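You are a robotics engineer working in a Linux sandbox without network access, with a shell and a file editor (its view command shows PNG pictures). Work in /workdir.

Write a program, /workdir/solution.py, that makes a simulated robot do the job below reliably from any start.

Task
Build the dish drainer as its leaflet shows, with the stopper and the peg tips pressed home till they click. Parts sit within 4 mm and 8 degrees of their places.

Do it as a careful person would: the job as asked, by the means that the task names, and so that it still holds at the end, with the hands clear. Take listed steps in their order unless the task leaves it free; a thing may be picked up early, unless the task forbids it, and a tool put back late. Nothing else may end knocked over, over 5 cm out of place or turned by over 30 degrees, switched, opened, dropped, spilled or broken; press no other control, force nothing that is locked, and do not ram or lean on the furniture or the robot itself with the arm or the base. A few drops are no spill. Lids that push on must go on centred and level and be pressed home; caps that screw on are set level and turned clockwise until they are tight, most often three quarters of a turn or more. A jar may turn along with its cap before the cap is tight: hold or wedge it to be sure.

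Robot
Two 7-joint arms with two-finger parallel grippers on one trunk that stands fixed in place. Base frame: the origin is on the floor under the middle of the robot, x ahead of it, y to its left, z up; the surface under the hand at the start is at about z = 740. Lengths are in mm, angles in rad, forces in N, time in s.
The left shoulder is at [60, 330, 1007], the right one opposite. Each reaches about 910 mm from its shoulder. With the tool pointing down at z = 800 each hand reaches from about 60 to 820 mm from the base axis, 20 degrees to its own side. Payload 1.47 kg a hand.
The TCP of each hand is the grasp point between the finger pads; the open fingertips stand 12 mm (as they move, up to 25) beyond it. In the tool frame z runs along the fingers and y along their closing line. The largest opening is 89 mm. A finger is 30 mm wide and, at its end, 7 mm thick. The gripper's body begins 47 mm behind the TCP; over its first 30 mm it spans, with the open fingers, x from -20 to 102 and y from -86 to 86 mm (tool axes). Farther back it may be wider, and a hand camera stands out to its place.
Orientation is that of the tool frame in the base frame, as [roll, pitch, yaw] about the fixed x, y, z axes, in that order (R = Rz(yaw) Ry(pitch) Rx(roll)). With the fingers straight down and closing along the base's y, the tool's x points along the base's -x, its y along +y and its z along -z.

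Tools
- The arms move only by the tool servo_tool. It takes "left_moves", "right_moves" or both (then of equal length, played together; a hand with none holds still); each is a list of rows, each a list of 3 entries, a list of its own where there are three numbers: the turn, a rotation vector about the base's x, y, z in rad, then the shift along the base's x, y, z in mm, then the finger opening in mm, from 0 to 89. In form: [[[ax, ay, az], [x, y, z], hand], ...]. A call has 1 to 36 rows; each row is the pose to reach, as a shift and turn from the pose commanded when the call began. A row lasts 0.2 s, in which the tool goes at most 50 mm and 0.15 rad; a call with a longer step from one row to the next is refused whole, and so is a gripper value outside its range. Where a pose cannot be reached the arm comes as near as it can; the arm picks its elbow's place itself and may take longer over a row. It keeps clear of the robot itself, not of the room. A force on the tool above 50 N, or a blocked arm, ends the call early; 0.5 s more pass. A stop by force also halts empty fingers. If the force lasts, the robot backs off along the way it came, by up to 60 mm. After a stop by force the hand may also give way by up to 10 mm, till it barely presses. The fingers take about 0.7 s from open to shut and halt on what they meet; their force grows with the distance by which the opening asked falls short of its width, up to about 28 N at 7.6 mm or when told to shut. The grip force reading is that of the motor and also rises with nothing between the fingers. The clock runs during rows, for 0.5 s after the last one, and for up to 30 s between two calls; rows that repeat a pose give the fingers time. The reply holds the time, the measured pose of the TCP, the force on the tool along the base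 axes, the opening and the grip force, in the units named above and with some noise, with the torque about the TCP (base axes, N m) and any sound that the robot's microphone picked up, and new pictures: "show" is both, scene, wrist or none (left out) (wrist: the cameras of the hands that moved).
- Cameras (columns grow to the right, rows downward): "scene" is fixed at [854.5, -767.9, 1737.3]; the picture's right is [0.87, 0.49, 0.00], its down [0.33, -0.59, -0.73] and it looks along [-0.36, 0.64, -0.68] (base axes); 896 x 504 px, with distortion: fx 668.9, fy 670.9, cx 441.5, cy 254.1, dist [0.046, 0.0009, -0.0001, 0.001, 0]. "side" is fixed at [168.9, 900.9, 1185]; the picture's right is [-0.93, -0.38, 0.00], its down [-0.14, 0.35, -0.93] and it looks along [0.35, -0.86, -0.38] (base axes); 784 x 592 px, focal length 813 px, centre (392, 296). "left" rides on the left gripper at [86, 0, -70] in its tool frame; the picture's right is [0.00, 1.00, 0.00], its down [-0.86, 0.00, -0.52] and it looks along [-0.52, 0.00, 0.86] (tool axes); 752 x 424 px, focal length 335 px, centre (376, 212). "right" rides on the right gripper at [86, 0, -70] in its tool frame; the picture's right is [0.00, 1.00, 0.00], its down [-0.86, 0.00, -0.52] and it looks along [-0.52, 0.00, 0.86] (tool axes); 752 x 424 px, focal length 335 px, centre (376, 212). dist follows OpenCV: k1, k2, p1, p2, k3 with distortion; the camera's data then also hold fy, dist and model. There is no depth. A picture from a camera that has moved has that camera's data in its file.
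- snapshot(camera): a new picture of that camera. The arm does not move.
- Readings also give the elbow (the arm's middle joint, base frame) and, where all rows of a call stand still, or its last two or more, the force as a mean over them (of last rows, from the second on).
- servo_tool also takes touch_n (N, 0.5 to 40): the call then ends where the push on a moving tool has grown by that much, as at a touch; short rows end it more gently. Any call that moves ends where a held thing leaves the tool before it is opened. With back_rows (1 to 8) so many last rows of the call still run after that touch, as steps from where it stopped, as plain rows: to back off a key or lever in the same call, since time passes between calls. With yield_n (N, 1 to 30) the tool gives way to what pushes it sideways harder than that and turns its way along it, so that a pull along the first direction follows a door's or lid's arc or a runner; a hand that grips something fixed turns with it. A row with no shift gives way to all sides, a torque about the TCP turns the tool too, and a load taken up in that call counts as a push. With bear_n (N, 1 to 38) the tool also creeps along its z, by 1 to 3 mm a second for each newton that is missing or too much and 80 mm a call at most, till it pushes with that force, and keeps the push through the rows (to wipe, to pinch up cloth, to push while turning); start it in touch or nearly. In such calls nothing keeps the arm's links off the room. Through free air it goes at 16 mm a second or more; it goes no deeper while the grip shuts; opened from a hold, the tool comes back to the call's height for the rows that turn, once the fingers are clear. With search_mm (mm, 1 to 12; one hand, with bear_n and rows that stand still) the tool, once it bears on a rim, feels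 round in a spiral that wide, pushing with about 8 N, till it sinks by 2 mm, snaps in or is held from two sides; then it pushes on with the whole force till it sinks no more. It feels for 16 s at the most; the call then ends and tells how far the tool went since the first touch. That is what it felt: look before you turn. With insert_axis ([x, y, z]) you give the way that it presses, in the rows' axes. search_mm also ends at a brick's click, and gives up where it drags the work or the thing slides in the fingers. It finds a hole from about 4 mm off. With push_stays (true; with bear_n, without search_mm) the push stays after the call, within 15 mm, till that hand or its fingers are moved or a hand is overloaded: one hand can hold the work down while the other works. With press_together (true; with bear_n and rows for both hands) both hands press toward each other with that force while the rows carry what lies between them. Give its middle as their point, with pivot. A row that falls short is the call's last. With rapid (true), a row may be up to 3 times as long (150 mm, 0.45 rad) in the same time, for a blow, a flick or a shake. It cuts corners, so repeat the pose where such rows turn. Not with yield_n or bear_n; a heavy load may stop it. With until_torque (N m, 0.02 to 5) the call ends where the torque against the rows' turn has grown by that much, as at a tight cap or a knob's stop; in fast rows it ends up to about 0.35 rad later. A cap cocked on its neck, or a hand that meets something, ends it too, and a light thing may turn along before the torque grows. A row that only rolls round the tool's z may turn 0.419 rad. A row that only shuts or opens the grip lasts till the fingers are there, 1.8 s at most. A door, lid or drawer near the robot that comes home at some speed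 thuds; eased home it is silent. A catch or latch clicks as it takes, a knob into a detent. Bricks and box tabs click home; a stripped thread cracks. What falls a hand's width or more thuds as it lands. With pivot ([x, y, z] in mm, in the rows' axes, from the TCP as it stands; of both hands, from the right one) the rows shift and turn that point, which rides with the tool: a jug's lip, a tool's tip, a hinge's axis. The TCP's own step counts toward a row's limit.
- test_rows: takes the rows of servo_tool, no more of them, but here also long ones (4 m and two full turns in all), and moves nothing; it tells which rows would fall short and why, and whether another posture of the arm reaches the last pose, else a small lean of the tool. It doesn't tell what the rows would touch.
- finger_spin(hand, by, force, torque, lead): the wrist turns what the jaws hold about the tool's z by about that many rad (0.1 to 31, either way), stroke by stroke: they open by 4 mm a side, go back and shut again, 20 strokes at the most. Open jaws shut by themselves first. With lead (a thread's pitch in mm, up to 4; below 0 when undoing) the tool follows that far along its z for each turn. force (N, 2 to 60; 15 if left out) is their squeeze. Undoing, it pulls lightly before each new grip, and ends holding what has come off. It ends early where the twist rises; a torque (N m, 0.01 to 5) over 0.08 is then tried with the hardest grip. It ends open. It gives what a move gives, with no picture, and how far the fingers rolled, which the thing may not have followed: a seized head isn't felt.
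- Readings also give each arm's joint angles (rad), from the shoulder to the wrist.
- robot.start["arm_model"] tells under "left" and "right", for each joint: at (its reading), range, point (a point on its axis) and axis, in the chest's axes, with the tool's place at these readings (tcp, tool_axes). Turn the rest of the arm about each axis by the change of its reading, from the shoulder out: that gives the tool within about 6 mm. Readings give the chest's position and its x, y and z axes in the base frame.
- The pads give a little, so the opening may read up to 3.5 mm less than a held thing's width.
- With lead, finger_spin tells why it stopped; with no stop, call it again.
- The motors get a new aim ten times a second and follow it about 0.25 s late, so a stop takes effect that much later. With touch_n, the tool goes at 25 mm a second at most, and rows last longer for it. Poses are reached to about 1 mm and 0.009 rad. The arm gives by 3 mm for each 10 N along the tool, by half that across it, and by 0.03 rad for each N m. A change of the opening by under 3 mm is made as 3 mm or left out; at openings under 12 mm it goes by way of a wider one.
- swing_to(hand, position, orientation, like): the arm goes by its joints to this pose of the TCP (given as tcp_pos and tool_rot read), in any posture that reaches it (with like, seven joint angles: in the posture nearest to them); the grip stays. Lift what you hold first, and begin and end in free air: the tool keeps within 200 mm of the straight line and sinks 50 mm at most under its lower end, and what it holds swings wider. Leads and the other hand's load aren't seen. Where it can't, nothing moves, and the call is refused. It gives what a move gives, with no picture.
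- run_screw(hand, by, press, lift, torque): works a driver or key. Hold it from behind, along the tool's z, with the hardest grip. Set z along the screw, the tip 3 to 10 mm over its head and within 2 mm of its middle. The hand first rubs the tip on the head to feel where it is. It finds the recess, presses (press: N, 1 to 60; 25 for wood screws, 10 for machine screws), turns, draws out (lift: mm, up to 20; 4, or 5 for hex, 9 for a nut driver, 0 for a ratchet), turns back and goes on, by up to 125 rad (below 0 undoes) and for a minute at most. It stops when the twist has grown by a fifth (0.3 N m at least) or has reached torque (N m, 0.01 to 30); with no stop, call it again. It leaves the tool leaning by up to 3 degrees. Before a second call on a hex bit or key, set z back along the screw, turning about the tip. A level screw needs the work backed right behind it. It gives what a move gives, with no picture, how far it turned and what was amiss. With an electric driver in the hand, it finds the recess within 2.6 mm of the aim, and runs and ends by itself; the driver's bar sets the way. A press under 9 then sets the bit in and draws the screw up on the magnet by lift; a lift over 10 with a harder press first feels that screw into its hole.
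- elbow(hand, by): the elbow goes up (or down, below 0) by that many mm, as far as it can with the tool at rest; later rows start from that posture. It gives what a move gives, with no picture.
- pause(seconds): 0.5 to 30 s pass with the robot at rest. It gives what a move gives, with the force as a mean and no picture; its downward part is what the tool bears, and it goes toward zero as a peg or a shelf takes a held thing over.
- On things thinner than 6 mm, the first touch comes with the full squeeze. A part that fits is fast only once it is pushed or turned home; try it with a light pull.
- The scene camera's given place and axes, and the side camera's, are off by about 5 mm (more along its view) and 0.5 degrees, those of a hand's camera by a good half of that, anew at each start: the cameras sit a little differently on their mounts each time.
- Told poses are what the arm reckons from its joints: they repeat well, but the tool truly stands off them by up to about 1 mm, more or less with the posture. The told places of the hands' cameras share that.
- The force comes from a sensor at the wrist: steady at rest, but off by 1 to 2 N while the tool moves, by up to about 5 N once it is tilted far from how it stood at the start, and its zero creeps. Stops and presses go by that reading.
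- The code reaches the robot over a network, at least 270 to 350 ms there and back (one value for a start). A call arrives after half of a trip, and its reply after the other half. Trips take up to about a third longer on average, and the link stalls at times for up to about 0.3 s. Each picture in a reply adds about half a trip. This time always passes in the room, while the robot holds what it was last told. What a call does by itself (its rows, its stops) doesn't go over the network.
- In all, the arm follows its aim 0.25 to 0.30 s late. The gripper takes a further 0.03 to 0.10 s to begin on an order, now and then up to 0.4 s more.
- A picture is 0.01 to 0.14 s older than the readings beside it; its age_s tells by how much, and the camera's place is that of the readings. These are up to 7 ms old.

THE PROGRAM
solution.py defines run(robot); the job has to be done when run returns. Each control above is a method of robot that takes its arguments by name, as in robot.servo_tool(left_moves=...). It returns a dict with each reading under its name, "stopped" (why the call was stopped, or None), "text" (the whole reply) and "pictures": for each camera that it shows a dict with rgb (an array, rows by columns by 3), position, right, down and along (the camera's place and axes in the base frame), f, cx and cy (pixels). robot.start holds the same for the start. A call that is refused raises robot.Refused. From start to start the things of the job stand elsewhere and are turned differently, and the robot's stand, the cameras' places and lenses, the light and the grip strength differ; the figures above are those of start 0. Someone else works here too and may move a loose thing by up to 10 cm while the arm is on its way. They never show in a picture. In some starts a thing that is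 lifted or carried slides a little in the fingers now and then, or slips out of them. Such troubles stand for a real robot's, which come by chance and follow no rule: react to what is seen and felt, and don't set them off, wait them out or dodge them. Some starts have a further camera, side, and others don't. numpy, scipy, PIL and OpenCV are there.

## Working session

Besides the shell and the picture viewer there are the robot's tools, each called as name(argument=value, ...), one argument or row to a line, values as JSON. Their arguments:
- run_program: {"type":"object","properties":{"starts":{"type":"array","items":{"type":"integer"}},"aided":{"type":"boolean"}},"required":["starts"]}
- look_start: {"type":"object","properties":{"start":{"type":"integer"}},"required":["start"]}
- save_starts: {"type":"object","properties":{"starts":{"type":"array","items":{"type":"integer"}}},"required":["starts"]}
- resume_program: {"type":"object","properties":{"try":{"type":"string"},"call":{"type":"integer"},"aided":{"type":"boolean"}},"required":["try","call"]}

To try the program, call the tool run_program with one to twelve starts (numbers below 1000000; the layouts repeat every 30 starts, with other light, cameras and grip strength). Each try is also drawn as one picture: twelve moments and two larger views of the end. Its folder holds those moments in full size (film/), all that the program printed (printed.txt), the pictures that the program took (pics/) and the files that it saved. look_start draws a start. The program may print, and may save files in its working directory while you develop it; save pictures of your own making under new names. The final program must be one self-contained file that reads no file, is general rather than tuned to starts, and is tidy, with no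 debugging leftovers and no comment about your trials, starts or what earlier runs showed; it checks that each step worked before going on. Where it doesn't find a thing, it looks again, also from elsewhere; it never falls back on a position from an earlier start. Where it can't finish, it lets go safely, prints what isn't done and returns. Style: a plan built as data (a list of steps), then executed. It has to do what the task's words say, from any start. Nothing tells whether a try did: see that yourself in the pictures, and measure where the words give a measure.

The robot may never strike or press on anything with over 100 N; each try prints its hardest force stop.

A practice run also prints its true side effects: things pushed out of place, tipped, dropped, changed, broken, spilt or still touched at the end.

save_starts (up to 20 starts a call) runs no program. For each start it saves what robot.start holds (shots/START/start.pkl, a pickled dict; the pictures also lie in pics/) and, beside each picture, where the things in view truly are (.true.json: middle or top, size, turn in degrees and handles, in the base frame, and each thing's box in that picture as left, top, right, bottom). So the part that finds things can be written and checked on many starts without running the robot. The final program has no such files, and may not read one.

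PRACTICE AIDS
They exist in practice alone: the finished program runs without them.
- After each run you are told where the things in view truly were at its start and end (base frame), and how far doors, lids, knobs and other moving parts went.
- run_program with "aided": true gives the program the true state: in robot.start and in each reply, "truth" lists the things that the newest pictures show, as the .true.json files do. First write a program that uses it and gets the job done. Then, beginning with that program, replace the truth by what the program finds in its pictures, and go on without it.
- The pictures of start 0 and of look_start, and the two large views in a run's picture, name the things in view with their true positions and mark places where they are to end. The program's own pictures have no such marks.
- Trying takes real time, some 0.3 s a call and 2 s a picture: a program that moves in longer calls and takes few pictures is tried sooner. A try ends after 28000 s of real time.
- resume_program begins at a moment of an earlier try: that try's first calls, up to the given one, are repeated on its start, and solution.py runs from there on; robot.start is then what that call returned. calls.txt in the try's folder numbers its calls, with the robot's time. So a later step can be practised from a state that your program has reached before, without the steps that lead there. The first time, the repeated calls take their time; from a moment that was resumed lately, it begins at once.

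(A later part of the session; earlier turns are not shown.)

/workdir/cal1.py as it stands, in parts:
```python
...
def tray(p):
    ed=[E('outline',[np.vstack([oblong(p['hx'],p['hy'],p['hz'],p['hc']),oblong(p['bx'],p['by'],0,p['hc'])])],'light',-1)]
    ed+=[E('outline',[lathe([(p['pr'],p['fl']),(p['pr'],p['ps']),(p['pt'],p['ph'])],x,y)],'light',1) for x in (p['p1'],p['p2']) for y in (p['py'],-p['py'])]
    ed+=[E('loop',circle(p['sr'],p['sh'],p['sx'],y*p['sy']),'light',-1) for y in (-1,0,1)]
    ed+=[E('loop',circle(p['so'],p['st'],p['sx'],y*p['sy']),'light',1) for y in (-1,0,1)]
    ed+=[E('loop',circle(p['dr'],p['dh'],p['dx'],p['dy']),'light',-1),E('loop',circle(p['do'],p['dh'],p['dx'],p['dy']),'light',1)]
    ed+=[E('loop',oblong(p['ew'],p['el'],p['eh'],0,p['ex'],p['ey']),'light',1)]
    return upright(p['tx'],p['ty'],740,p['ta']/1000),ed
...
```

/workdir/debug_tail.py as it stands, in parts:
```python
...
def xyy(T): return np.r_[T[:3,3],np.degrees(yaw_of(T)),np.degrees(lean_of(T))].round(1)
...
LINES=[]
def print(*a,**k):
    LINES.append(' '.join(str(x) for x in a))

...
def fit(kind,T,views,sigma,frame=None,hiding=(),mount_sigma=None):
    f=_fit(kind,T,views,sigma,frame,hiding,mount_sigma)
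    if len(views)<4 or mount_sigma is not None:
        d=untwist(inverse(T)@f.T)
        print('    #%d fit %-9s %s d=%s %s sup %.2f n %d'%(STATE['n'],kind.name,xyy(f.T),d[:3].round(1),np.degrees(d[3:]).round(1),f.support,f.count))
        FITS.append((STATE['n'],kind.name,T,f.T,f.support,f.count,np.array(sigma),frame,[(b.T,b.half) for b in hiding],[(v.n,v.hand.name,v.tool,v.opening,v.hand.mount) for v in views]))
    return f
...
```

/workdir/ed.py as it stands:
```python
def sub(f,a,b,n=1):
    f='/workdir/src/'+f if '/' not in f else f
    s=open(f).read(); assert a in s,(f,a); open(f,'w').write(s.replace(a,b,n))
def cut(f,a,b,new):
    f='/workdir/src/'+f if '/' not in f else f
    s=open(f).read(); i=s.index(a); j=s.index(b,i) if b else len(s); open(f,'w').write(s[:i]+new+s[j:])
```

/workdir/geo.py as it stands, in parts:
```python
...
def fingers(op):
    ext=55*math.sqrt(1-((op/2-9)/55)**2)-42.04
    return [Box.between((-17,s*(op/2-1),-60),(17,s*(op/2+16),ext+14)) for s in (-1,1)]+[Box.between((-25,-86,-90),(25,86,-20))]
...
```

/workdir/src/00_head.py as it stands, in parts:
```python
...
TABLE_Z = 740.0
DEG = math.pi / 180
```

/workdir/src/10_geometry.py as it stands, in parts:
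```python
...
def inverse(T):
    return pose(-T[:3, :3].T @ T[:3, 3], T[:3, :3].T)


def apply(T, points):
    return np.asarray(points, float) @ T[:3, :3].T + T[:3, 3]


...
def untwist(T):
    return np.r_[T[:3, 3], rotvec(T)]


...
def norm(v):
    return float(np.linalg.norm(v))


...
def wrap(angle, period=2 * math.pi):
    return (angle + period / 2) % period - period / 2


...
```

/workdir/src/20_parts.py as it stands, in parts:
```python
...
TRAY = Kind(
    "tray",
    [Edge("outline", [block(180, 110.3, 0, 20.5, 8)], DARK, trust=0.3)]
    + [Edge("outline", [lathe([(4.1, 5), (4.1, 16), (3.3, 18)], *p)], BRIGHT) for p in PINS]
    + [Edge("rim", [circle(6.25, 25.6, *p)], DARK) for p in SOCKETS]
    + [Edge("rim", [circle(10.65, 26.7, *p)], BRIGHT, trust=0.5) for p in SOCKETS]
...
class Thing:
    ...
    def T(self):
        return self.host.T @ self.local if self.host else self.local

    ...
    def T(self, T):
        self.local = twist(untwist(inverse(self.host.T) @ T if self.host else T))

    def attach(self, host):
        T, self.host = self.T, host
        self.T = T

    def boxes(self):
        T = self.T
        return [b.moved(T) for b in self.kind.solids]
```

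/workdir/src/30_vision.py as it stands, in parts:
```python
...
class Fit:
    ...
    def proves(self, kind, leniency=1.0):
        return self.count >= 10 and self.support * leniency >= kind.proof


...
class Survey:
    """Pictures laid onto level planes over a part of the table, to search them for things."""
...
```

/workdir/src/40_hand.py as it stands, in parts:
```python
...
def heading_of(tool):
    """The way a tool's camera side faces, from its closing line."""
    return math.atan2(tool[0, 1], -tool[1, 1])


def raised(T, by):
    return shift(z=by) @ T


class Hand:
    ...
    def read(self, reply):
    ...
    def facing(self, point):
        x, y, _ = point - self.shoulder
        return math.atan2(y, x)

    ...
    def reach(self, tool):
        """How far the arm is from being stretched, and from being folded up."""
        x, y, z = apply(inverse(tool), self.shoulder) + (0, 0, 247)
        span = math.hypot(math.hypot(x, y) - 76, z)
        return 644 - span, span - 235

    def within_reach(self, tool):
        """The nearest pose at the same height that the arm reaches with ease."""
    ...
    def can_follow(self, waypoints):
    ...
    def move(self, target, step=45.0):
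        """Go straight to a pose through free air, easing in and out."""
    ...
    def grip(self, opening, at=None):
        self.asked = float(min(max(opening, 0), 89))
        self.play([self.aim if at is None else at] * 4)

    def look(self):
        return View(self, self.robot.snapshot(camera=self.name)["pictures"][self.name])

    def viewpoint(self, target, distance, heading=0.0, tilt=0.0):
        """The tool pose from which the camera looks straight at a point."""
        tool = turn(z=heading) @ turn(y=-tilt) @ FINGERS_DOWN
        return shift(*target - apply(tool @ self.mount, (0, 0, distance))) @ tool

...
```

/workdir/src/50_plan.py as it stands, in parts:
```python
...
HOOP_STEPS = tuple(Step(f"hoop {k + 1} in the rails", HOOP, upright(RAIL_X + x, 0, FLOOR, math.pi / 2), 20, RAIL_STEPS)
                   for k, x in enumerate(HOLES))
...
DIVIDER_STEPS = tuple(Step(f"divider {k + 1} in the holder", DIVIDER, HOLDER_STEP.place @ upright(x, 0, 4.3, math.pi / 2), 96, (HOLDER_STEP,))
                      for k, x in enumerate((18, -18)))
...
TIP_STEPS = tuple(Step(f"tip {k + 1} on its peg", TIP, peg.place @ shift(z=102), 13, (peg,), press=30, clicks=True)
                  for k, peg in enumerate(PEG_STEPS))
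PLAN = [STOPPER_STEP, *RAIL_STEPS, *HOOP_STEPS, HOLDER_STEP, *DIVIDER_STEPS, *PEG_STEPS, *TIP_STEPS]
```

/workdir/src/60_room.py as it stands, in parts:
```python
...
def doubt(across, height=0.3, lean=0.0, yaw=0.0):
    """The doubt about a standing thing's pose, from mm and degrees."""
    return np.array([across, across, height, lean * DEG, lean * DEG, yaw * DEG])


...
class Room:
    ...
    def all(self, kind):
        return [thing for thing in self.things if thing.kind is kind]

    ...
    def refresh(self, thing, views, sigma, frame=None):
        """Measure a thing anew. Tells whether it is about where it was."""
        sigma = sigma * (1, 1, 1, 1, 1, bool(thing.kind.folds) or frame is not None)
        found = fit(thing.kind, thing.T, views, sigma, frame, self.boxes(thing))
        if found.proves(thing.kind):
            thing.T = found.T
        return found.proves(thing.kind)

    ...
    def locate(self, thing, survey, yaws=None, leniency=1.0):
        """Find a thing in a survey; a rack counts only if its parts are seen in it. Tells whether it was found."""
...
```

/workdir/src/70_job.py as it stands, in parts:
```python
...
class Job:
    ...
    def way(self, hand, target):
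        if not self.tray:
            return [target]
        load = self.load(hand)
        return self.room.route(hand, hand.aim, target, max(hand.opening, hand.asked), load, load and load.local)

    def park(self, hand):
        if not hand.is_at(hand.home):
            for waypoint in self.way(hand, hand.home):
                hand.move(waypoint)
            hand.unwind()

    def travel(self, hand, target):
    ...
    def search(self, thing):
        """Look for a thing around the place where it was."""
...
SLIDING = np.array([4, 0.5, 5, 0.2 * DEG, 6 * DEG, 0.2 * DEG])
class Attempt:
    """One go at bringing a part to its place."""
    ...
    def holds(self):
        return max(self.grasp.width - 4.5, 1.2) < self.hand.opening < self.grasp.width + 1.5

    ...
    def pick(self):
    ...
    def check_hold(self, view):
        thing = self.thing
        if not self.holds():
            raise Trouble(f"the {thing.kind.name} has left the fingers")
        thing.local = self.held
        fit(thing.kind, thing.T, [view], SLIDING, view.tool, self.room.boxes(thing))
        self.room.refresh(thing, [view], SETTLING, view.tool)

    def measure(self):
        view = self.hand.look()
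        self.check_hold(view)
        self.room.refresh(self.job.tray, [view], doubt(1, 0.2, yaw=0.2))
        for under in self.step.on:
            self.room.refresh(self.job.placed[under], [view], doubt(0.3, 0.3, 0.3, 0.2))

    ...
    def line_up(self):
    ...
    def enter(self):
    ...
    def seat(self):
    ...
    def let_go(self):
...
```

```bash
cd /workdir; cat src/70_job.py debug_tail.py; cat lib.py ed.py lg.sh calls.py build.sh
```

```text
# ---------------------------------------------------------------- the job

class Job:
    def __init__(self, robot):
        self.robot = robot
        self.hands = left, right = Hand(robot, "left", 1), Hand(robot, "right", -1)
        left.other, right.other = right, left
        self.room, self.tray, self.placed = Room(), None, {}

    def load(self, hand):
        return next(iter(self.room.carried_by(hand)), None)

    def way(self, hand, target):
        if not self.tray:
            return [target]
        load = self.load(hand)
        return self.room.route(hand, hand.aim, target, max(hand.opening, hand.asked), load, load and load.local)

    def park(self, hand):
        if not hand.is_at(hand.home):
            for waypoint in self.way(hand, hand.home):
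                hand.move(waypoint)
            hand.unwind()

    def travel(self, hand, target):
        if not self.load(hand.other):
            self.park(hand.other)
        if hand.wound and not self.load(hand):
            self.park(hand)
        way = self.way(hand, target)
        if way and not hand.can_follow(way):
            self.park(hand)
            way = self.way(hand, target)
        for waypoint in way:
            hand.move(waypoint)

    def look_at(self, hand, point, distance, heading=0.0, tilt=0.0):
        self.travel(hand, hand.within_reach(hand.viewpoint(point, distance, heading, tilt * DEG)))
        return hand.look()

    def survey(self):
        room, views = self.room, []
        for hand in self.hands:
            hand.asked = 14.0
            self.park(hand)
        for hand in self.hands:
            for x, y, distance, tilt in ((400, 370, 400, 31), (400, 150, 400, 31), (700, 130, 430, 51), (700, 340, 430, 51)):
                views.append(self.look_at(hand, (x, y * hand.side, TABLE_Z), distance, 0, tilt))
        self.tray = room.spot(TRAY, Survey(views, *WORK_AREA), np.arange(-125, -55, 1.0) * DEG, leniency=1.6)
        for hand in self.hands[::-1]:
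            views += self.calibrate(hand, views)
        behind = apply(self.tray.T, (0, 200, 0))[:2]
        room.spot(LEAFLET, Survey(views, behind - (130, 230), behind + (260, 230)), yaw_of(self.tray.T) + np.arange(-30, 30, 1.0) * DEG)
        survey = Survey(views, *WORK_AREA)
        for kind, wanted in STOCK:
            for _ in range(wanted):
                room.spot(kind, survey)

    def calibrate(self, hand, earlier):
        middle = self.tray.T[:3, 3]
        views = [self.look_at(hand, middle, distance, hand.facing(middle) + hand.side * spin * DEG, tilt)
                 for distance, spin, tilt in ((310, -95, 0), (300, -30, 25), (310, 95, 0), (330, 20, 55))]
        self.tray.T = fit(TRAY, self.tray.T, views + [view for view in earlier if view.hand is hand], doubt(5, 1, 0.1, 1),
                          mount_sigma=(3, 3, 3, 0.006, 0.006, 0.006)).T
        return views

    def goal(self, step):
        """The place of a step's part, going by the parts that it rests on."""
        nominal = self.tray.T @ step.place
        offs = [untwist(inverse(nominal) @ self.placed[under].T @ inverse(under.place) @ step.place) for under in step.on]
        return nominal @ twist(np.mean(offs, axis=0)) if offs else nominal

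    def search(self, thing):
        """Look for a thing around the place where it was."""
        middle, views = np.r_[thing.T[:2, 3], TABLE_Z], []
        hand = min(self.hands, key=lambda h: norm(h.shoulder - middle))
        for spin in (-35, 35, 0):
            views.append(self.look_at(hand, middle, 350, hand.facing(middle) + spin * DEG, 31))
            if len(views) > 1 and self.room.locate(thing, Survey(views, middle[:2] - 260, middle[:2] + 260)):
                return
        raise RuntimeError(f"the {thing.kind.name} is not to be found")

    def carry_out(self, step):
        loose = [thing for thing in self.room.all(step.kind) if thing not in self.placed.values()]
        thing = min(loose, key=lambda t: t.T[0, 3])
        for _ in range(3):
            attempt = Attempt(self, step, thing)
            try:
                attempt.pick()
                attempt.line_up()
                attempt.enter()
                attempt.seat()
                attempt.let_go()
                self.placed[step] = thing
                return
            except Trouble as trouble:
                print("  TROUBLE", trouble)
                self.recover(attempt)
        raise RuntimeError("gave up")

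    def recover(self, attempt):
        thing, hand, grasp = attempt.thing, attempt.hand, attempt.grasp
        self.robot.snapshot(camera="scene")
        hand.look()
        if thing.host is hand:
            hand.grip(hand.asked)
            if attempt.holds():
                raise RuntimeError("still held")
            thing.attach(None)
        hand.grip(grasp.opening)
        hand.move(hand.within_reach(raised(hand.aim, attempt.lift)))
        if thing.host is self.tray:
            raise RuntimeError("on the tray")
        self.search(thing.host or thing)


NUDGES = sorted(product(1.3 * np.arange(-3, 4), 1.3 * np.arange(-2, 3), 1.6 * np.arange(-2, 3)),
                key=lambda n: n[0] ** 2 + 1.5 * n[1] ** 2 + 0.5 * n[2] ** 2)
SETTLING = np.array([0.8, 0.5, 0.8, 0.1 * DEG, 0.7 * DEG, 0.1 * DEG])
SLIDING = np.array([4, 0.5, 5, 0.2 * DEG, 6 * DEG, 0.2 * DEG])


class Attempt:
    """One go at bringing a part to its place."""

    def __init__(self, job, step, thing):
        self.job, self.room, self.step, self.thing = job, job.room, step, thing
        handling = self.room.handling(job.hands, thing, job.goal(step), step.entry)
        self.hand, self.grasp, self.turn = handling.hand, handling.grasp, handling.place
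        self.lift, self.held = lift_of(step.kind, self.grasp), inverse(self.grasp.tool)
        thing.T = thing.T @ handling.pick
        print("  pick", self.hand.name, [g is self.grasp for g in step.kind.grasps].index(True), round(handling.cost, 1), round(math.degrees(heading_of(self.on_part()))))

    def on_part(self):
        """The tool's pose for the grasp."""
        T = self.thing.T
        return pose((T @ self.grasp.tool)[:3, 3], (level(T) @ self.grasp.tool)[:3, :3])

    def over_goal(self, height):
        """The tool's pose that holds the part so high over its place."""
        return raised(self.job.goal(self.step) @ self.turn @ inverse(self.thing.local), height)

    def height(self):
        return self.thing.T[2, 3] - self.job.goal(self.step)[2, 3]

    def holds(self):
        return max(self.grasp.width - 4.5, 1.2) < self.hand.opening < self.grasp.width + 1.5

    def confirm(self):
        thing, views = self.thing, [self.hand.look()]
        if thing.host:
            there = self.room.refresh(thing.host, views, doubt(1, yaw=0.3))
            there |= self.room.refresh(thing, views, doubt(0.4, lean=0.5, yaw=0.5))
        else:
            there = self.room.refresh(thing, views, doubt(2, yaw=1.5))
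        if not there:
            raise Trouble(f"the {thing.kind.name} is not where it was")

    def pick(self):
        hand, thing = self.hand, self.thing
        hand.asked = self.grasp.opening
        self.job.travel(hand, hand.within_reach(raised(self.on_part(), max(self.lift, 60))))
        self.confirm()
        hand.move(raised(self.on_part(), self.lift))
        if not hand.feel(self.on_part(), 6):
            raise Trouble("the fingers met something")
        self.confirm()
        hand.grip(self.grasp.width - 12, level(thing.T) @ self.grasp.tool)
        print("  gripped", hand.opening, hand.force)
        if not self.holds():
            raise Trouble(f"the fingers did not close on the {thing.kind.name}")
        thing.host, thing.local = hand, self.held
        if not hand.feel(raised(hand.aim, self.lift), 15):
            raise Trouble(f"the {thing.kind.name} does not come free")
        self.check_hold(hand.look())

    def check_hold(self, view):
        thing = self.thing
        if not self.holds():
            raise Trouble(f"the {thing.kind.name} has left the fingers")
        thing.local = self.held
        fit(thing.kind, thing.T, [view], SLIDING, view.tool, self.room.boxes(thing))
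        self.room.refresh(thing, [view], SETTLING, view.tool)

    def measure(self):
        view = self.hand.look()
        self.check_hold(view)
        self.room.refresh(self.job.tray, [view], doubt(1, 0.2, yaw=0.2))
        for under in self.step.on:
            self.room.refresh(self.job.placed[under], [view], doubt(0.3, 0.3, 0.3, 0.2))

    def measure_from_aside(self):
        """Let the other hand's camera see how the part sits in the fingers."""
        job, thing, other = self.job, self.thing, self.hand.other
        middle = apply(thing.T, (0, 0, 0.3 * thing.kind.height))
        headings = [heading_of(self.hand.T) + a * DEG for a in (-120, -90, -60, 60, 90, 120)]
        heading = min(headings, key=lambda a: abs(wrap(a - other.facing(middle))))
        view = job.look_at(other, middle, 310, heading, 20)
        seen = fit(TRAY, job.tray.T, [view], doubt(1.5, 0.5, yaw=0.3), hiding=self.room.boxes(job.tray))
        if seen.proves(TRAY):
            view.tool = job.tray.T @ inverse(seen.T) @ view.tool
        if self.room.refresh(thing, [view], SLIDING, self.hand.T):
            self.held = thing.local
        job.park(other)

    def line_up(self):
        kind, entry = self.step.kind, self.step.entry
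        heading = heading_of(self.over_goal(0))
        back = 15 if kind.height < 30 and not kind.folds else 0
        self.job.travel(self.hand, shift(-back * math.cos(heading), -back * math.sin(heading)) @ self.over_goal(entry + 25))
        self.measure()
        if self.step in (HOOP_STEPS[1], DIVIDER_STEPS[1]):
            self.measure_from_aside()
        self.hand.feel(self.over_goal(entry + 4), 3)
        self.measure()

    def probe(self, nudge):
        """Lower the part gently. Tells whether it went in."""
        hand, entry = self.hand, self.step.entry
        hand.move(nudge @ self.over_goal(max(self.height(), entry + 2.5)))
        free = hand.feel(nudge @ self.over_goal(entry - 5), 3, step=1)
        print("  probe", free, round(self.height() - entry, 1), hand.force, (inverse(self.job.goal(self.step)) @ self.thing.T)[:2, 3].round(1))
        if not self.holds():
            raise Trouble(f"the {self.thing.kind.name} has left the fingers")
        return self.height() < entry - 2

    def enter(self):
        hand, step = self.hand, self.step
        hand.heard = ""
        length = step.kind.skin[:, :2].max()
        for k, (ahead, aside, swing) in enumerate(NUDGES[:7] + NUDGES[:25] if step.kind.folds else NUDGES[:1] * 3):
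            if k == 7:
                hand.move(raised(hand.aim, 10))
                self.measure_from_aside()
                hand.move(raised(hand.aim, -8))
            near = upright(*self.job.goal(step)[:3, 3], heading_of(hand.T)) @ shift(x=length)
            if self.probe(near @ upright(ahead, aside, 0, swing / (2 * length)) @ inverse(near)):
                return
            if not step.kind.folds:
                hand.press(step.press, search_mm=5)
                print("  searched", round(self.height() - step.entry, 1), hand.force, (inverse(self.job.goal(self.step)) @ self.thing.T)[:2, 3].round(1))
                if self.height() < step.entry - 2.5:
                    return
            hand.move(raised(hand.aim, 3))
        raise Trouble(f"the {step.kind.name} does not find its way in")

    def seat(self):
        hand, step = self.hand, self.step
        if "snap" not in hand.heard:
            hand.feel(raised(hand.aim, -self.height() - 6), 8, step=3)
            print("  touch at", round(self.height(), 1), hand.force, (inverse(self.job.goal(step)) @ self.thing.T)[:2, 3].round(1))
        if step.clicks and "snap" not in hand.heard or self.height() > 2.5:
            hand.press(step.press)
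            print("  pressed to", round(self.height(), 1), hand.force, hand.heard)
        self.room.refresh(self.thing, [hand.look()], np.array([1, 0.5, 3, 0.1 * DEG, 2 * DEG, 0.1 * DEG]), hand.T)
        print("  seen at", round(self.height(), 1))

    def let_go(self):
        hand, thing = self.hand, self.thing
        hand.grip(self.grasp.opening)
        thing.attach(self.job.tray)
        thing.T = thing.T @ inverse(self.turn)
        hand.move(raised(hand.aim, self.lift))
        self.room.refresh(thing, [hand.look()], doubt(0.7, 1.5, 1, 1))
        off = untwist(inverse(self.job.tray.T @ self.step.place) @ thing.T)
        print("  rests", off[:3].round(1), np.degrees(off[3:]).round(1))


def run(robot):
    job = Job(robot)
    job.survey()
    for step in PLAN:
        print(step.words)
        job.carry_out(step)
    for hand in job.hands:
        job.park(hand)
    print("DONE")


# ---- debugging tail
import pickle, time, traceback
np.set_printoptions(suppress=True, precision=2, linewidth=200)
def xyy(T): return np.r_[T[:3,3],np.degrees(yaw_of(T)),np.degrees(lean_of(T))].round(1)
LOG=[]; STATE={}
import builtins
LINES=[]
def print(*a,**k):
    LINES.append(' '.join(str(x) for x in a))

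class Logged:
    def __init__(self, robot): self.r=robot; self.start=robot.start; self.Refused=robot.Refused; self.n=0
    def __getattr__(self, name):
        f=getattr(self.r,name)
        def call(**k):
            self.n+=1; STATE['n']=self.n
            r=f(**k); LOG.append((name,k,{a:({c:{x:y for x,y in p.items() if x!='rgb'} for c,p in b.items()} if a=='pictures' else b) for a,b in r.items()}))
            if r.get('truth'): STATE['truth']=r['truth']
            if r.get('stopped') and 'as much as was asked' not in r['stopped']: print('      #%d STOP: %s'%(self.n,r['stopped'][:160]))
            if name=='test_rows' and 'fall short' in r['text']: print('      #%d TEST %s'%(self.n,r['text'][:200]))
            for l in r['text'].split('\n'):
                if l.startswith(('sound','heard')) or 'click' in l or 'thud' in l: print('      #%d %s'%(self.n,l[:200]))
            return r
        return call
_fit=fit
def fit(kind,T,views,sigma,frame=None,hiding=(),mount_sigma=None):
    f=_fit(kind,T,views,sigma,frame,hiding,mount_sigma)
    if len(views)<4 or mount_sigma is not None:
        d=untwist(inverse(T)@f.T)
        print('    #%d fit %-9s %s d=%s %s sup %.2f n %d'%(STATE['n'],kind.name,xyy(f.T),d[:3].round(1),np.degrees(d[3:]).round(1),f.support,f.count))
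        FITS.append((STATE['n'],kind.name,T,f.T,f.support,f.count,np.array(sigma),frame,[(b.T,b.half) for b in hiding],[(v.n,v.hand.name,v.tool,v.opening,v.hand.mount) for v in views]))
    return f
FITS=[]
_vi=View.__init__
def _view_init(self,hand,picture):
    _vi(self,hand,picture); self.n=STATE['n']; self.opening=hand.opening; VIEWS.append((self.n,hand.name,hand.T,hand.opening,hand.mount))
View.__init__=_view_init
VIEWS=[]
_ji=Job.__init__
def _job_init(self,robot):
    _ji(self,robot); STATE['job']=self; STATE['mount0']=[h.mount for h in self.hands]
Job.__init__=_job_init
_sv=Job.survey
def _survey(self):
    try: _sv(self)
    finally:
        for t in self.room.things:
            if t.host is None: print('  found',t.kind.name,xyy(t.T))
        for h,m in zip(self.hands,STATE['mount0']): print('  mount',untwist(inverse(m)@h.mount)*(1,1,1,1e3,1e3,1e3))
        STATE['things']=[(t.kind.name,t.T) for t in self.room.things]; STATE['mounts']=[h.mount for h in self.hands]
Job.survey=_survey
_run=run
def run(robot):
    t=time.process_time()
    try: _run(Logged(robot))
    except Exception as e: STATE['end']=repr(e); print(traceback.format_exc())
    finally:
        print('cpu',round(time.process_time()-t,1),'calls',STATE.get('n'))
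        open('out.txt','w').write('\n'.join(LINES)+'\n'); builtins.print(STATE.get('end'),*LINES[-1:],[l for l in LINES if l[:1]!=' '][-3:-1] if not STATE.get('end') else '',sum('TROUBLE' in l for l in LINES),'troubles')
        pickle.dump(dict(log=LOG,fits=FITS,views=VIEWS,things=STATE.get('things'),mounts=STATE.get('mounts'),start={k:v for k,v in robot.start.items() if k!='pictures'}),open('log.pkl','wb'))
import glob,time,pickle,sys
for f in sorted(glob.glob('/workdir/src/[0-8]*.py')): exec(compile(open(f).read(),f,'exec'))
from mont import mont
np.set_printoptions(suppress=True,precision=2,linewidth=170)
def xyy(T): return np.r_[T[:3,3],np.degrees(yaw_of(T)),np.degrees(lean_of(T))].round(1)
def draw(view,items,centre=None,scale=1,size=None,gamma=1,hiding=()):
    w,h=size or (int(752*scale),int(424*scale)); u,v=view.project(np.array(centre,float))[0] if centre is not None else (376,212)
    M=np.array([[scale,0,w/2-scale*(u-.5)],[0,scale,h/2-scale*(v-.5)]])
    im=cv2.warpAffine(np.clip(view.rgb[...,::-1],0,255).astype(np.uint8),M,(w,h),flags=cv2.INTER_CUBIC); im=(255*(im/255.)**gamma).astype(np.uint8)
    for kind,T in items:
        for looks,X,n,t in view.samples(kind,T,list(hiding)):
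            for p in (view.project(X)[0]-(u,v))*scale+(w/2,h/2): cv2.circle(im,(int(p[0]*16),int(p[1]*16)),12,(0,255,0) if kind.name not in('tip','divider') else (255,0,255),-1,cv2.LINE_AA,4)
    return im
class Hh:
    def boxes(s): return []
class Run:
    def __init__(s,d):
        if not d.startswith('runs'): d=sorted(glob.glob('/workdir/runs/'+d))[-1]
        s.d=d; s.__dict__.update(pickle.load(open(d+'/log.pkl','rb')))
        s.hands={n:Hh() for n in('left','right')}
        for k,(n,h) in enumerate(s.hands.items()): h.name=n; h.other=Hh(); h.mount=s.mounts[k] if s.mounts else None
        s.by={v[0]:v for v in s.views}
        files=sorted((f for f in glob.glob(d+'/pics/*.png') if '/000_' not in f and ('left' in f or 'right' in f)),key=lambda f:int(f.split('/')[-1].split('_')[0]))[-len(s.views):]; s.files={v[0]:f for v,f in zip(s.views,files)}
    def view(s,n):
        _,name,T,op,m=s.by[n]; h=s.hands[name]; h.T=T; h.opening=op
        p=dict(s.log[n-1][2]['pictures'][name]); p['rgb']=cv2.imread(s.files[n])[...,::-1]
        v=View(h,p); v.n=n; return v
    def survey_views(s): return [s.view(v[0]) for v in s.views[:16]]
KINDS={k.name:k for k in (TRAY,STOPPER,RAIL,HOOP,HOLDER,DIVIDER,PEG,TIP,HOOP_RACK,PEG_BLOCK,LEAFLET)}
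def sub(f,a,b,n=1):
    f='/workdir/src/'+f if '/' not in f else f
    s=open(f).read(); assert a in s,(f,a); open(f,'w').write(s.replace(a,b,n))
def cut(f,a,b,new):
    f='/workdir/src/'+f if '/' not in f else f
    s=open(f).read(); i=s.index(a); j=s.index(b,i) if b else len(s); open(f,'w').write(s[:i]+new+s[j:])
#!/bin/bash
# lg.sh run 'from pattern' lines [nofit]
f=$(ls -d /workdir/runs/$1 | tail -1)/out.txt
if [ -n "$4" ]; then grep -v '^ *File\|^ *~\|^    [a-z]\| fit ' $f; else grep -v '^ *File\|^ *~\|^    [a-z]' $f; fi | grep -A$3 -m1 "$2" | sed 's/  */ /g' | cut -c1-190
from lib import *
R=Run(sys.argv[1]); a,b=int(sys.argv[2]),int(sys.argv[3])
for n,(name,k,r) in enumerate(R.log,1):
    if not a<=n<=b: continue
    if name in('snapshot','test_rows'): print(n,name,k.get('camera','')); continue
    h=k.get('hand') or ('left' if 'left_moves' in k else 'right')
    T=pose(r[h+'_tcp_pos'],Rotation.from_euler('xyz',r[h+'_tool_rot']).as_matrix())
    m=k.get(h+'_moves',[[[0]*3,[0]*3,0]])
    print(n,h[0],len(m),np.round(m[-1][1],1),np.degrees(m[-1][0]).round(1),m[-1][2],{a:b for a,b in k.items() if 'moves' not in a and name=='servo_tool'},'->',T[:3,3].round(1),round(np.degrees(heading_of(T)),1),round(180-np.degrees(lean_of(T)),1),'op',r[h+'_opening'],'F',r[h+'_ft_force'],'M',r[h+'_wrist_torque'],r.get('heard',''),(r['stopped'] or '')[:18])
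#!/bin/bash
cd /workdir; cat src/[0-8]*.py > solution.py
if [ "$1" != final ]; then cat debug_tail.py >> solution.py; fi
if [ -n "$2" ]; then cat $2 >> solution.py; fi
python3 -c "import solution" && wc -l solution.py
```

View /workdir/start0/pics/000_scene.png

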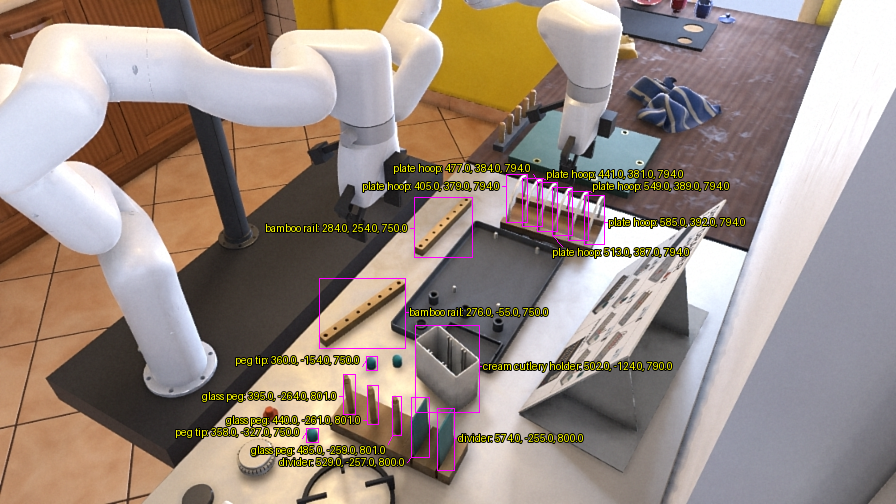

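```bash
cd /workdir; ls; ls runs | tail -30; ls runs/014_*0/ | head -30; cat mont.py; cat exp2.py
```

```text
ba.py
build.sh
cal1.py
cal2.py
cal3.py
calls.py
data
debug_tail.py
dev.py
ed.py
exp1.py
exp2.py
g1.py
geo.py
jl.py
l1.py
lg.sh
lib.py
mont.py
pics
runs
shots
solution.py
src
start0
t1.py
t2.py
t3.py
t4.py
t5.py
v1.py
view
002_start1
004_start0
005_start0
006_start0
007_start0
007_start25
008_start0
009_start0
010_start0
011_start0
011_start1
011_start2
011_start3
012_start0
012_start1
012_start10
012_start11
012_start2
012_start3
012_start8
012_start9
013_start1
014_start1
014_start10
014_start11
014_start12
014_start13
014_start2
014_start3
014_start9
calls.txt
film
film.png
log.pkl
out.txt
pics
printed.txt
solution.py
import sys,cv2,numpy as np
def mont(files,out='view/m.png',cols=2,scale=1.0,rot=False):
    ims=[cv2.imread(f) if isinstance(f,str) else f for f in files]
    if rot: ims=[np.ascontiguousarray(i[::-1,::-1]) for i in ims]
    ims=[cv2.resize(i,None,fx=scale,fy=scale,interpolation=cv2.INTER_CUBIC if scale>1 else cv2.INTER_AREA) for i in ims]
    for i,f in zip(ims,files):
        if isinstance(f,str): cv2.putText(i,f.split('/')[-1][:-4],(3,14),0,0.5,(0,255,255),1)
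    h=max(i.shape[0] for i in ims); w=max(i.shape[1] for i in ims)
    rows=(len(ims)+cols-1)//cols
    M=np.zeros((rows*h,cols*w,3),np.uint8)
    for k,i in enumerate(ims): M[k//cols*h:k//cols*h+i.shape[0],k%cols*w:k%cols*w+i.shape[1]]=i
    cv2.imwrite(out,M)
if __name__=='__main__':
    mont(sys.argv[3:],cols=int(sys.argv[1]),scale=float(sys.argv[2]))

def run(robot):
    r=robot.start; side='right'
    h=Hand.__new__(Hand); h.robot=robot; h.name=side; h.side=-1; h.heard=''; h.shoulder=np.array([60,-330,1007.]); h.read(r); h.aim=h.T; h.asked=6.0
    base=h.T
    def show(r,tag): builtins.print(tag,round(r['t'],1),(h.T[:3,3]-base[:3,3]).round(1),r[side+'_ft_force'],r[side+'_wrist_torque'],r.get('heard',''),r['stopped'],[l for l in r['text'].split('\n') if not l.startswith(('left','right','chest','t:','heard','stopped'))])
    def call(poses,tag,**k):
        r=robot.servo_tool(right_moves=h.rows(poses),**k); h.read(r); h.aim=h.T; show(r,tag)
    h.move(shift(-1.5,-2.0,-1.5)@base)
    call([raised(h.aim,-k-1) for k in range(7)],'touch',touch_n=3)
    call([h.aim]*3,'search',bear_n=30,search_mm=5,insert_axis=[0,0,-1])
    robot.snapshot(camera=side)
    h.asked=28.0
    call([h.aim]*4,'open')
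    call([raised(h.aim,20)]*2,'up')
    robot.snapshot(camera=side)
```

```bash
cd /workdir; for s in 9 10 2; do echo == $s; ./lg.sh "014_start$s" 'stopper in' 48 | cut -c1-150; done | head -75; grep -h -A3 "TEST" runs/014_start*/out.txt | grep TEST | head -8
```

```text
== 9
stopper in the drain
 pick right 0 1.5 -15
 #77 fit stopper [ 393.8 -412.9 740. -15. 0. ] d=[-0.2 0.1 -0. ] [-0. 0. -0.] sup 0.94 n 47
 #80 fit stopper [ 393.7 -413. 740.1 -15. 0. ] d=[-0.1 -0. 0.1] [-0. 0. -0.] sup 0.81 n 74
 gripped 13.3 [-0.2 0. 0.2]
 #83 fit stopper [ 393.6 -412.3 774.2 -15.1 0.1] d=[-0.3 0.3 0.3] [0. 0. 0.] sup 0.88 n 24
 #83 fit stopper [ 393.6 -412.3 774.2 -15.1 0. ] d=[-0.3 0.3 0.3] [0. 0.1 0. ] sup 0.88 n 24
 #88 fit stopper [ 425.4 -125.7 775.5 0.2 0.6] d=[-0.1 0.1 0.5] [ 0. 0.4 -0. ] sup 0.75 n 25
 #88 fit stopper [ 425.3 -125.7 775.3 0.2 0.4] d=[-0.2 0.1 0.2] [0. 0.1 0. ] sup 0.75 n 24
 #88 fit tray [502.1 15.3 740.2 -90. 0.1] d=[-0.6 -0.1 0.3] [-0. -0. 0.] sup 0.76 n 397
 #90 fit stopper [ 441.9 -125.2 756.3 0.2 1.2] d=[1.7 0.3 1.9] [ 0. -1. 0.] sup 0.83 n 27
 #90 fit stopper [ 440.5 -125.3 755. 0.2 0.4] d=[0.3 0.2 0.7] [ 0. -0.1 -0. ] sup 0.85 n 25
 #90 fit tray [502.3 15. 740.4 -90.1 0.1] d=[0.4 0.2 0.2] [-0. -0. -0.1] sup 0.74 n 342
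 probe False -3.4 [-0.3 -0.2 1.5] [0. 0.8]
 touch at 1.3 [-0.6 -0.2 1.8] [0. 0.8]
 #94 heard: snap
 pressed to -1.0 [-10.3 -5.9 29.7] snap
 #95 fit stopper [ 440.9 -125.3 746.5 0. 0.4] d=[0. 0.1 1.4] [ 0. -0.1 0. ] sup 0.77 n 27
 seen at 0.4
 #99 fit stopper [ 440.6 -125.5 746.9 -90. 0.2] d=[ 0.3 -0. 0.5] [-0.1 -0.1 0. ] sup 0.89 n 59
 rests [0. 0.5 0.9] [ 0.1 -0. 0.1]
rail 1 on its pins
 pick left 0 2.5 -85
 #106 fit rail [265. 9. 740.1 -85.4 0. ] d=[ 0.4 -0.2 -0. ] [-0. -0. -0.] sup 0.90 n 289
 #109 fit rail [265.3 9.1 740. -85.5 0. ] d=[-0.1 0.3 -0.1] [-0. -0. -0.1] sup 0.81 n 272
 gripped 20.0 [-0.6 -0.7 0.7]
 #112 fit rail [265.2 9.8 774.2 -85.5 0.1] d=[-0.6 0.1 -0.2] [-0. 0.2 -0.1] sup 0.81 n 244
 #112 fit rail [265.2 9.8 774.3 -85.5 0.1] d=[-0.5 0. -0.1] [-0. 0.2 -0.1] sup 0.81 n 244
 #117 fit rail [551.9 82.5 785. -90.2 0.2] d=[-0.1 -0. 0.3] [-0. -0.1 -0.1] sup 0.89 n 244
 #117 fit rail [551.9 82.6 785. -90.2 0.2] d=[-0.2 -0. 0.2] [-0. -0. -0.] sup 0.89 n 244
 #117 fit tray [501.9 15.3 740.5 -90. 0.1] d=[-0.4 -0.4 0.1] [-0. 0. 0.1] sup 0.81 n 41
 #119 fit rail [552.8 82.4 763.4 -90.2 0.2] d=[-0.1 0. 0.3] [-0. -0.1 -0.1] sup 0.91 n 243
 #119 fit rail [552.8 82.4 763.4 -90.2 0.2] d=[-0.1 -0. 0.3] [-0. -0.1 -0. ] sup 0.90 n 244
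 #119 fit tray [502. 15.5 740.5 -90. 0.1] d=[-0.2 0.1 0. ] [-0. 0. 0.] sup 0.79 n 32
 probe True -4.8 [-0.4 -0.5 -0.3] [0. 0.1]
 touch at 0.1 [-0.3 -0.7 0.8] [-0. 0.4]
 #123 fit rail [552.4 83. 745.4 -90.2 0.1] d=[0. 0. 0.] [ 0. -0.1 -0. ] sup 0.92 n 243
 seen at 0.1
 #126 fit rail [552.6 82.8 745.4 -90.1 0.4] d=[0.3 0.1 0.1] [ 0. -0.3 -0. ] sup 0.91 n 298
 rests [0.3 0.5 0.2] [ 0.1 -0.3 -0.1]
rail 2 on its pins
 pick right 0 3.4 90
 #133 fit rail [333.4 165.9 740.4 90.3 0. ] d=[-0.7 0.1 0.3] [-0. 0. 0.1] sup 0.97 n 286
 #136 fit rail [333. 166.5 740.4 90.4 0. ] d=[0.6 0.3 0. ] [-0. 0. 0.] sup 0.90 n 261
 gripped 20.0 [-0.2 0.1 0.2]
 #139 fit rail [332.9 166.8 774.5 91.1 0.3] d=[-0.3 0.5 -0.5] [0. 0.1 0.4] sup 0.84 n 243
 #139 fit rail [332.8 166.8 774.5 91. 0.3] d=[-0.2 0.6 -0.4] [0. 0.1 0.3] sup 0.82 n 245
 #144 fit rail [452.4 83.5 784.4 90. 0.1] d=[ 0.1 0.5 -0.2] [ 0. -0.1 0.4] sup 0.92 n 243
 #144 fit rail [452.3 83.6 784.4 89.9 0.1] d=[ 0.1 0.5 -0.1] [ 0. -0.1 0.3] sup 0.90 n 247
== 10
stopper in the drain
 pick right 0 1.8 0
 #76 fit stopper [ 397.6 -373.6 739.9 -0. 0. ] d=[-0. 0.5 -0.1] [-0. 0. -0.] sup 0.95 n 46
 #79 fit stopper [ 398. -373.9 739.9 -0. 0. ] d=[ 0.4 -0.3 -0. ] [-0. -0. 0.] sup 0.79 n 71
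 gripped 13.7 [0.1 0.5 0.1]
 #82 fit stopper [ 396.3 -373.4 773.6 -0.1 0.9] d=[-1.4 0.2 -0.8] [ 0. 0.7 -0. ] sup 0.89 n 24
 #82 fit stopper [ 397.2 -373.4 774.4 -0.1 0.3] d=[-0.6 0.2 -0. ] [ 0. 0.2 -0. ] sup 0.88 n 24
 #88 fit stopper [475.4 -75.5 775.1 0. 0.4] d=[-0.3 0.2 0.3] [ 0. 0.7 -0. ] sup 0.89 n 24
 #88 fit stopper [475.5 -75.5 775. 0. 0.3] d=[-0.2 0.2 0.2] [ 0. 0. -0.] sup 0.89 n 24
 #88 fit tray [552.5 65.1 740.1 -90.1 0.1] d=[-0.3 0.1 0.3] [-0. -0. -0.] sup 0.77 n 395
 #90 fit stopper [493.4 -75.3 757.2 -0. 1.7] d=[2.7 0.2 3. ] [ 0. -1.4 -0. ] sup 0.88 n 27
 #90 fit stopper [491. -75.4 754.8 -0. 0.5] d=[0.3 0. 0.7] [ 0. -0.1 -0. ] sup 0.77 n 25
 #90 fit tray [552.6 64.9 740.4 -90.1 0.1] d=[0.1 0.1 0.3] [-0. -0. -0.] sup 0.79 n 333
 probe False -3.8 [-0.2 0.4 0.3] [-0.1 0.1]
 touch at 0.9 [-0.4 0.2 0.1] [-0.2 0.2]
 #94 heard: snap
 pressed to -1.3 [-10.5 -7.2 29.4] snap
 #95 fit stopper [491.3 -75.2 746.3 0.1 0.6] d=[0.3 0.1 1.6] [ 0. -0.3 -0. ] sup 0.89 n 25
 seen at 0.3
 #99 fit stopper [491.1 -75.3 746.9 -90. 0.1] d=[ 0.1 -0.2 0.5] [-0.3 0. -0. ] sup 0.88 n 56
 rests [-0.2 0.7 0.9] [0.1 0.1 0.1]
rail 1 on its pins
 pick right 1 5.2 80
 #103 fit rail [355.4 254.1 740.1 79.8 0. ] d=[-0.1 0. 0.2] [-0. 0. -0.1] sup 0.96 n 350
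      #251 TEST right hand would fall short: row 9, 10 (row 9: the arm would meet the other arm; short by 49.0 mm and 0.0 rad; no clear posture reaches the last pose from here)
      #192 TEST right hand would fall short: row 8, 9 (row 8: the arm would meet the other arm; short by 60.0 mm and 0.0 rad; no clear posture reaches the last pose from here)
      #192 TEST right hand would fall short: row 7, 8 (row 7: the arm would meet the other arm; short by 32.0 mm and 0.0 rad; no clear posture reaches the last pose from here)
      #165 TEST right hand would fall short: row 8 (row 8: the arm would meet the other arm; short by 80.0 mm and 0.0 rad; no clear posture reaches the last pose from here)
      #215 TEST right hand would fall short: row 8, 9, 10 (row 8: the arm would meet the other arm; short by 58.0 mm and 0.0 rad; no clear posture reaches the last pose from here)
      #192 TEST right hand would fall short: row 9, 10 (row 9: the arm would meet the other arm; short by 46.0 mm and 0.0 rad; no clear posture reaches the last pose from here)
      #143 TEST right hand would fall short: row 7 (row 7: the arm would meet the other arm; short by 79.0 mm and 0.0 rad; no clear posture reaches the last pose from here)
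      #197 TEST right hand would fall short: row 9, 10 (row 9: the arm would meet the other arm; short by 47.0 mm and 0.0 rad; no clear posture reaches the last pose from here)
```

```bash
cd /workdir; cat > /tmp/e.py <<'EOF'
from ed import *
cut('70_job.py','    def measure(self):','    def line_up(self):','''    def measure(self):
        view = self.hand.look()
        self.check_hold(view)
        self.job.follow_tray(view)
        for under in self.step.on:
            self.room.refresh(self.job.placed[under], [view], doubt(0.3, 0.3, 0.3, 0.2))

    def measure_from_aside(self):
        """Let the other hand's camera see how the part sits in the fingers."""
        job, thing, other = self.job, self.thing, self.hand.other
        middle = apply(thing.T, (0, 0, 0.3 * thing.kind.height))
        headings = sorted((heading_of(self.hand.T) + a * DEG for a in (-120, -90, -60, 60, 90, 120)),
                          key=lambda a: abs(wrap(a - other.facing(middle))))
        for distance, heading in product((380, 450), headings[:3]):
            tool = other.viewpoint(middle, distance, heading, 27 * DEG)
            if job.can_travel(other, tool):
                job.travel(other, tool)
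                view = other.look()
                seen = fit(TRAY, job.tray.T, [view], doubt(1.5, 0.5, yaw=0.3), hiding=self.room.boxes(job.tray))
                if seen.proves(TRAY):
                    view.tool = job.tray.T @ inverse(seen.T) @ view.tool
                if self.room.refresh(thing, [view], SLIDING, self.hand.T):
                    self.held = thing.local
                job.park(other)
                return

''')
sub('70_job.py','''        if self.step in (HOOP_STEPS[1], DIVIDER_STEPS[1]):
            self.measure_from_aside()
''','')
sub('70_job.py','''    def look_at(self''','''    def can_travel(self, hand, target):
        try:
            return min(hand.reach(target)) > 0 and hand.can_follow(self.way(hand, target))
        except Trouble:
            return False

    def look_at(self''')
sub('70_job.py','''    def goal(self, step):''','''    def follow_tray(self, view):
        seen = fit(TRAY, self.tray.T, [view], doubt(1, 0.2, yaw=0.2), hiding=self.room.boxes(self.tray))
        if seen.count >= 100 and seen.support >= 0.6:
            self.tray.T = seen.T

    def goal(self, step):''')
cut('70_job.py','    def search(self, thing):','NUDGES =','''    def search(self, thing):
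        """Look for a thing around the place where it was. Tells whether it was found."""
        middle, views = np.r_[thing.T[:2, 3], TABLE_Z], []
        hand = min(self.hands, key=lambda h: norm(h.shoulder - middle))
        for spin in (-35, 35, 0):
            views.append(self.look_at(hand, middle, 350, hand.facing(middle) + spin * DEG, 31))
            if len(views) > 1 and self.room.locate(thing, Survey(views, middle[:2] - 260, middle[:2] + 260)):
                return True
        return False

    def carry_out(self, step):
        for _ in range(4):
            loose = [thing for thing in self.room.all(step.kind) if thing not in self.placed.values() and thing.host is not self.tray]
            if not loose or any(under not in self.placed for under in step.on):
                return
            thing, attempt = min(loose, key=lambda t: t.T[0, 3]), None
            try:
                attempt = Attempt(self, step, thing)
                attempt.pick()
                attempt.line_up()
                attempt.enter()
                attempt.seat()
                attempt.let_go()
                self.placed[step] = thing
                return
            except Trouble as trouble:
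                print("  TROUBLE", trouble)
                if attempt is None:
                    return
                self.recover(attempt)

    def recover(self, attempt):
        thing, hand, grasp = attempt.thing, attempt.hand, attempt.grasp
        self.robot.snapshot(camera="scene")
        hand.look()
        if thing.host is hand:
            hand.grip(hand.asked)
            if attempt.holds():
                raise RuntimeError("still held")
            thing.attach(None)
        hand.grip(grasp.opening)
        hand.move(hand.within_reach(raised(hand.aim, attempt.lift)))
        if thing.host is self.tray:
            raise RuntimeError("on the tray")
        if not self.search(thing.host or thing):
            print("  LOST", thing.kind.name)
            self.room.things.remove(thing)


''')
sub('70_job.py','''            there = self.room.refresh(thing, views, doubt(2, yaw=1.5))
''','''            before = thing.T
            there = self.room.refresh(thing, views, doubt(2, yaw=1.5)) and norm(untwist(inverse(before) @ thing.T) / doubt(3, 3, 3, 2)) < 1
''')
s=open('/workdir/debug_tail.py').read()
s=s.replace("import pickle, time, traceback","import pickle, time, traceback, sys")
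s=s.replace("print('    #%d fit %-9s %s d=%s %s sup %.2f n %d'%(STATE['n'],kind.name,xyy(f.T),d[:3].round(1),np.degrees(d[3:]).round(1),f.support,f.count))",
"who=[sys._getframe(k).f_code.co_name for k in (1,2,3)]; who='<'.join(w for w in who if w!='refresh')\n        print('    #%d fit %-9s %s d=%s %s sup %.2f n %d %s'%(STATE['n'],kind.name,xyy(f.T),d[:3].round(1),np.degrees(d[3:]).round(1),f.support,f.count,who))")
s=s.replace("for v in views]))","for v in views],who))")
s=s.replace("builtins.print(STATE.get('end'),*LINES[-1:],[l for l in LINES if l[:1]!=' '][-3:-1] if not STATE.get('end') else '',sum('TROUBLE' in l for l in LINES),'troubles')",
"builtins.print(STATE.get('end') or '',*LINES[-1:],'undone',[s.words[:9] for s in PLAN if s not in STATE['job'].placed][:4],sum('TROUBLE' in l for l in LINES),'troubles')")
open('/workdir/debug_tail.py','w').write(s)
EOF
python3 /tmp/e.py 2>&1 || (cp /tmp/e.py e_.py; python3 e_.py); cat > exp3.py <<'EOF'
_lu=Attempt.line_up
def _line_up(self):
    _lu(self)
    if self.step in (HOOP_STEPS[1], DIVIDER_STEPS[1], TIP_STEPS[1]):
        self.hand.move(raised(self.hand.aim, 10)); self.measure_from_aside(); self.hand.move(raised(self.hand.aim, -10))
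Attempt.line_up=_line_up
EOF
./build.sh dbg exp3.py
```

```text
1434 solution.py
```

```bash
cd /workdir; grep -c "def can_travel" src/70_job.py; grep -c "def follow_tray" src/70_job.py; ls e_.py; echo $PYTHONPATH
```

```text
1
1
```

run_program(
  starts=[9,12],
)

```text
start 9: the program ran to its end; ended at 751 s after 410 calls; force stops 0; side effects: dry hoop4 is still touched; picture: runs/015_start9/film.png
truly, at the start (base frame, mm): bamboo rail middle [333.0, 166.0, 750.0], turned 90.0 degrees; bamboo rail middle [265.0, 9.0, 750.0], turned -85.0 degrees; plate hoop middle [437.0, 303.0, 794.0], turned 4.0 degrees; plate hoop middle [473.0, 305.0, 794.0], turned 4.0 degrees; plate hoop middle [509.0, 308.0, 794.0], turned 4.0 degrees; plate hoop middle [545.0, 310.0, 794.0], turned 4.0 degrees; plate hoop middle [581.0, 312.0, 794.0], turned 4.0 degrees; plate hoop middle [617.0, 314.0, 794.0], turned 4.0 degrees; glass peg middle [476.0, -322.0, 801.0], turned 92.0 degrees; glass peg middle [431.0, -324.0, 801.0], turned 92.0 degrees; glass peg middle [386.0, -326.0, 801.0], turned 92.0 degrees; cream cutlery holder middle [590.0, -232.0, 790.0], turned 93.0 degrees; divider middle [520.0, -321.0, 800.0], turned -88.0 degrees; divider middle [565.0, -319.0, 800.0], turned -88.0 degrees; peg tip middle [345.0, -209.0, 750.0], turned -21.0 degrees; peg tip middle [346.0, -110.0, 750.0], turned 165.0 degrees
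truly, at the end (base frame, mm): bamboo rail middle [452.0, 82.0, 755.0], turned 90.0 degrees; bamboo rail middle [552.0, 82.0, 755.0], turned -90.0 degrees; plate hoop middle [502.0, 154.0, 795.0], turned 90.0 degrees; plate hoop middle [502.0, 127.0, 795.0], turned 90.0 degrees; plate hoop middle [503.0, 98.0, 795.0], turned 90.0 degrees; plate hoop middle [502.0, 67.0, 795.0], turned 90.0 degrees; plate hoop middle [503.0, 40.0, 820.0], turned 91.0 degrees; plate hoop middle [614.0, 314.0, 794.0], turned 4.0 degrees; glass peg middle [476.0, -322.0, 801.0], turned 92.0 degrees; glass peg middle [431.0, -324.0, 801.0], turned 92.0 degrees; glass peg middle [386.0, -326.0, 801.0], turned 92.0 degrees; cream cutlery holder middle [590.0, -232.0, 790.0], turned 93.0 degrees; divider middle [520.0, -321.0, 800.0], turned -88.0 degrees; divider middle [565.0, -319.0, 800.0], turned -88.0 degrees; peg tip middle [345.0, -209.0, 750.0], turned -21.0 degrees; peg tip middle [346.0, -110.0, 750.0], turned 165.0 degrees
RuntimeError('still held') cpu 51.0 calls 410 undone ['hoop 5 in', 'hoop 6 in', 'cutlery h', 'divider 1'] 2 troubles

start 12: the program ran to its end; ended at 1034 s after 553 calls; force stops 0; side effects: none; picture: runs/015_start12/film.png
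truly, at the start (base frame, mm): bamboo rail middle [440.0, 261.0, 750.0], turned 89.0 degrees; bamboo rail middle [431.0, -29.0, 750.0], turned -90.0 degrees; plate hoop middle [546.0, 378.0, 794.0], turned -3.0 degrees; plate hoop middle [582.0, 376.0, 794.0], turned -3.0 degrees; plate hoop middle [618.0, 374.0, 794.0], turned -3.0 degrees; plate hoop middle [654.0, 372.0, 794.0], turned -3.0 degrees; plate hoop middle [690.0, 371.0, 794.0], turned -3.0 degrees; plate hoop middle [726.0, 369.0, 794.0], turned -3.0 degrees; glass peg middle [551.0, -279.0, 801.0], turned 101.0 degrees; glass peg middle [507.0, -287.0, 801.0], turned 101.0 degrees; glass peg middle [463.0, -296.0, 801.0], turned 101.0 degrees; cream cutlery holder middle [648.0, -165.0, 790.0], turned -94.0 degrees; divider middle [594.0, -270.0, 800.0], turned -79.0 degrees; divider middle [639.0, -262.0, 800.0], turned -79.0 degrees; peg tip middle [380.0, -5.0, 750.0], turned -144.0 degrees; peg tip middle [393.0, -313.0, 750.0], turned -97.0 degrees
truly, at the end (base frame, mm): bamboo rail middle [552.0, 132.0, 755.0], turned -90.0 degrees; bamboo rail middle [652.0, 132.0, 755.0], turned -90.0 degrees; plate hoop middle [602.0, 202.0, 795.0], turned -90.0 degrees; plate hoop middle [602.0, 147.0, 795.0], turned -90.0 degrees; plate hoop middle [602.0, 118.0, 795.0], turned -90.0 degrees; plate hoop middle [602.0, 89.0, 795.0], turned -90.0 degrees; plate hoop middle [602.0, 60.0, 795.0], turned -90.0 degrees; plate hoop middle [726.0, 368.0, 794.0], turned -3.0 degrees; glass peg middle [530.0, -10.0, 802.0], turned 125.0 degrees; glass peg middle [602.0, -10.0, 802.0], turned 154.0 degrees; glass peg middle [674.0, -10.0, 802.0], turned 163.0 degrees; cream cutlery holder middle [644.0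, -76.0, 795.0], turned -91.0 degrees; divider middle [662.0, -75.0, 805.0], turned -92.0 degrees; divider middle [627.0, -75.0, 805.0], turned 89.0 degrees; peg tip middle [602.0, -10.0, 858.0], turned 175.0 degrees; peg tip middle [530.0, -10.0, 858.0], turned -92.0 degrees
 cpu 61.3 calls 553 undone ['hoop 2 in'] 2 troubles
```

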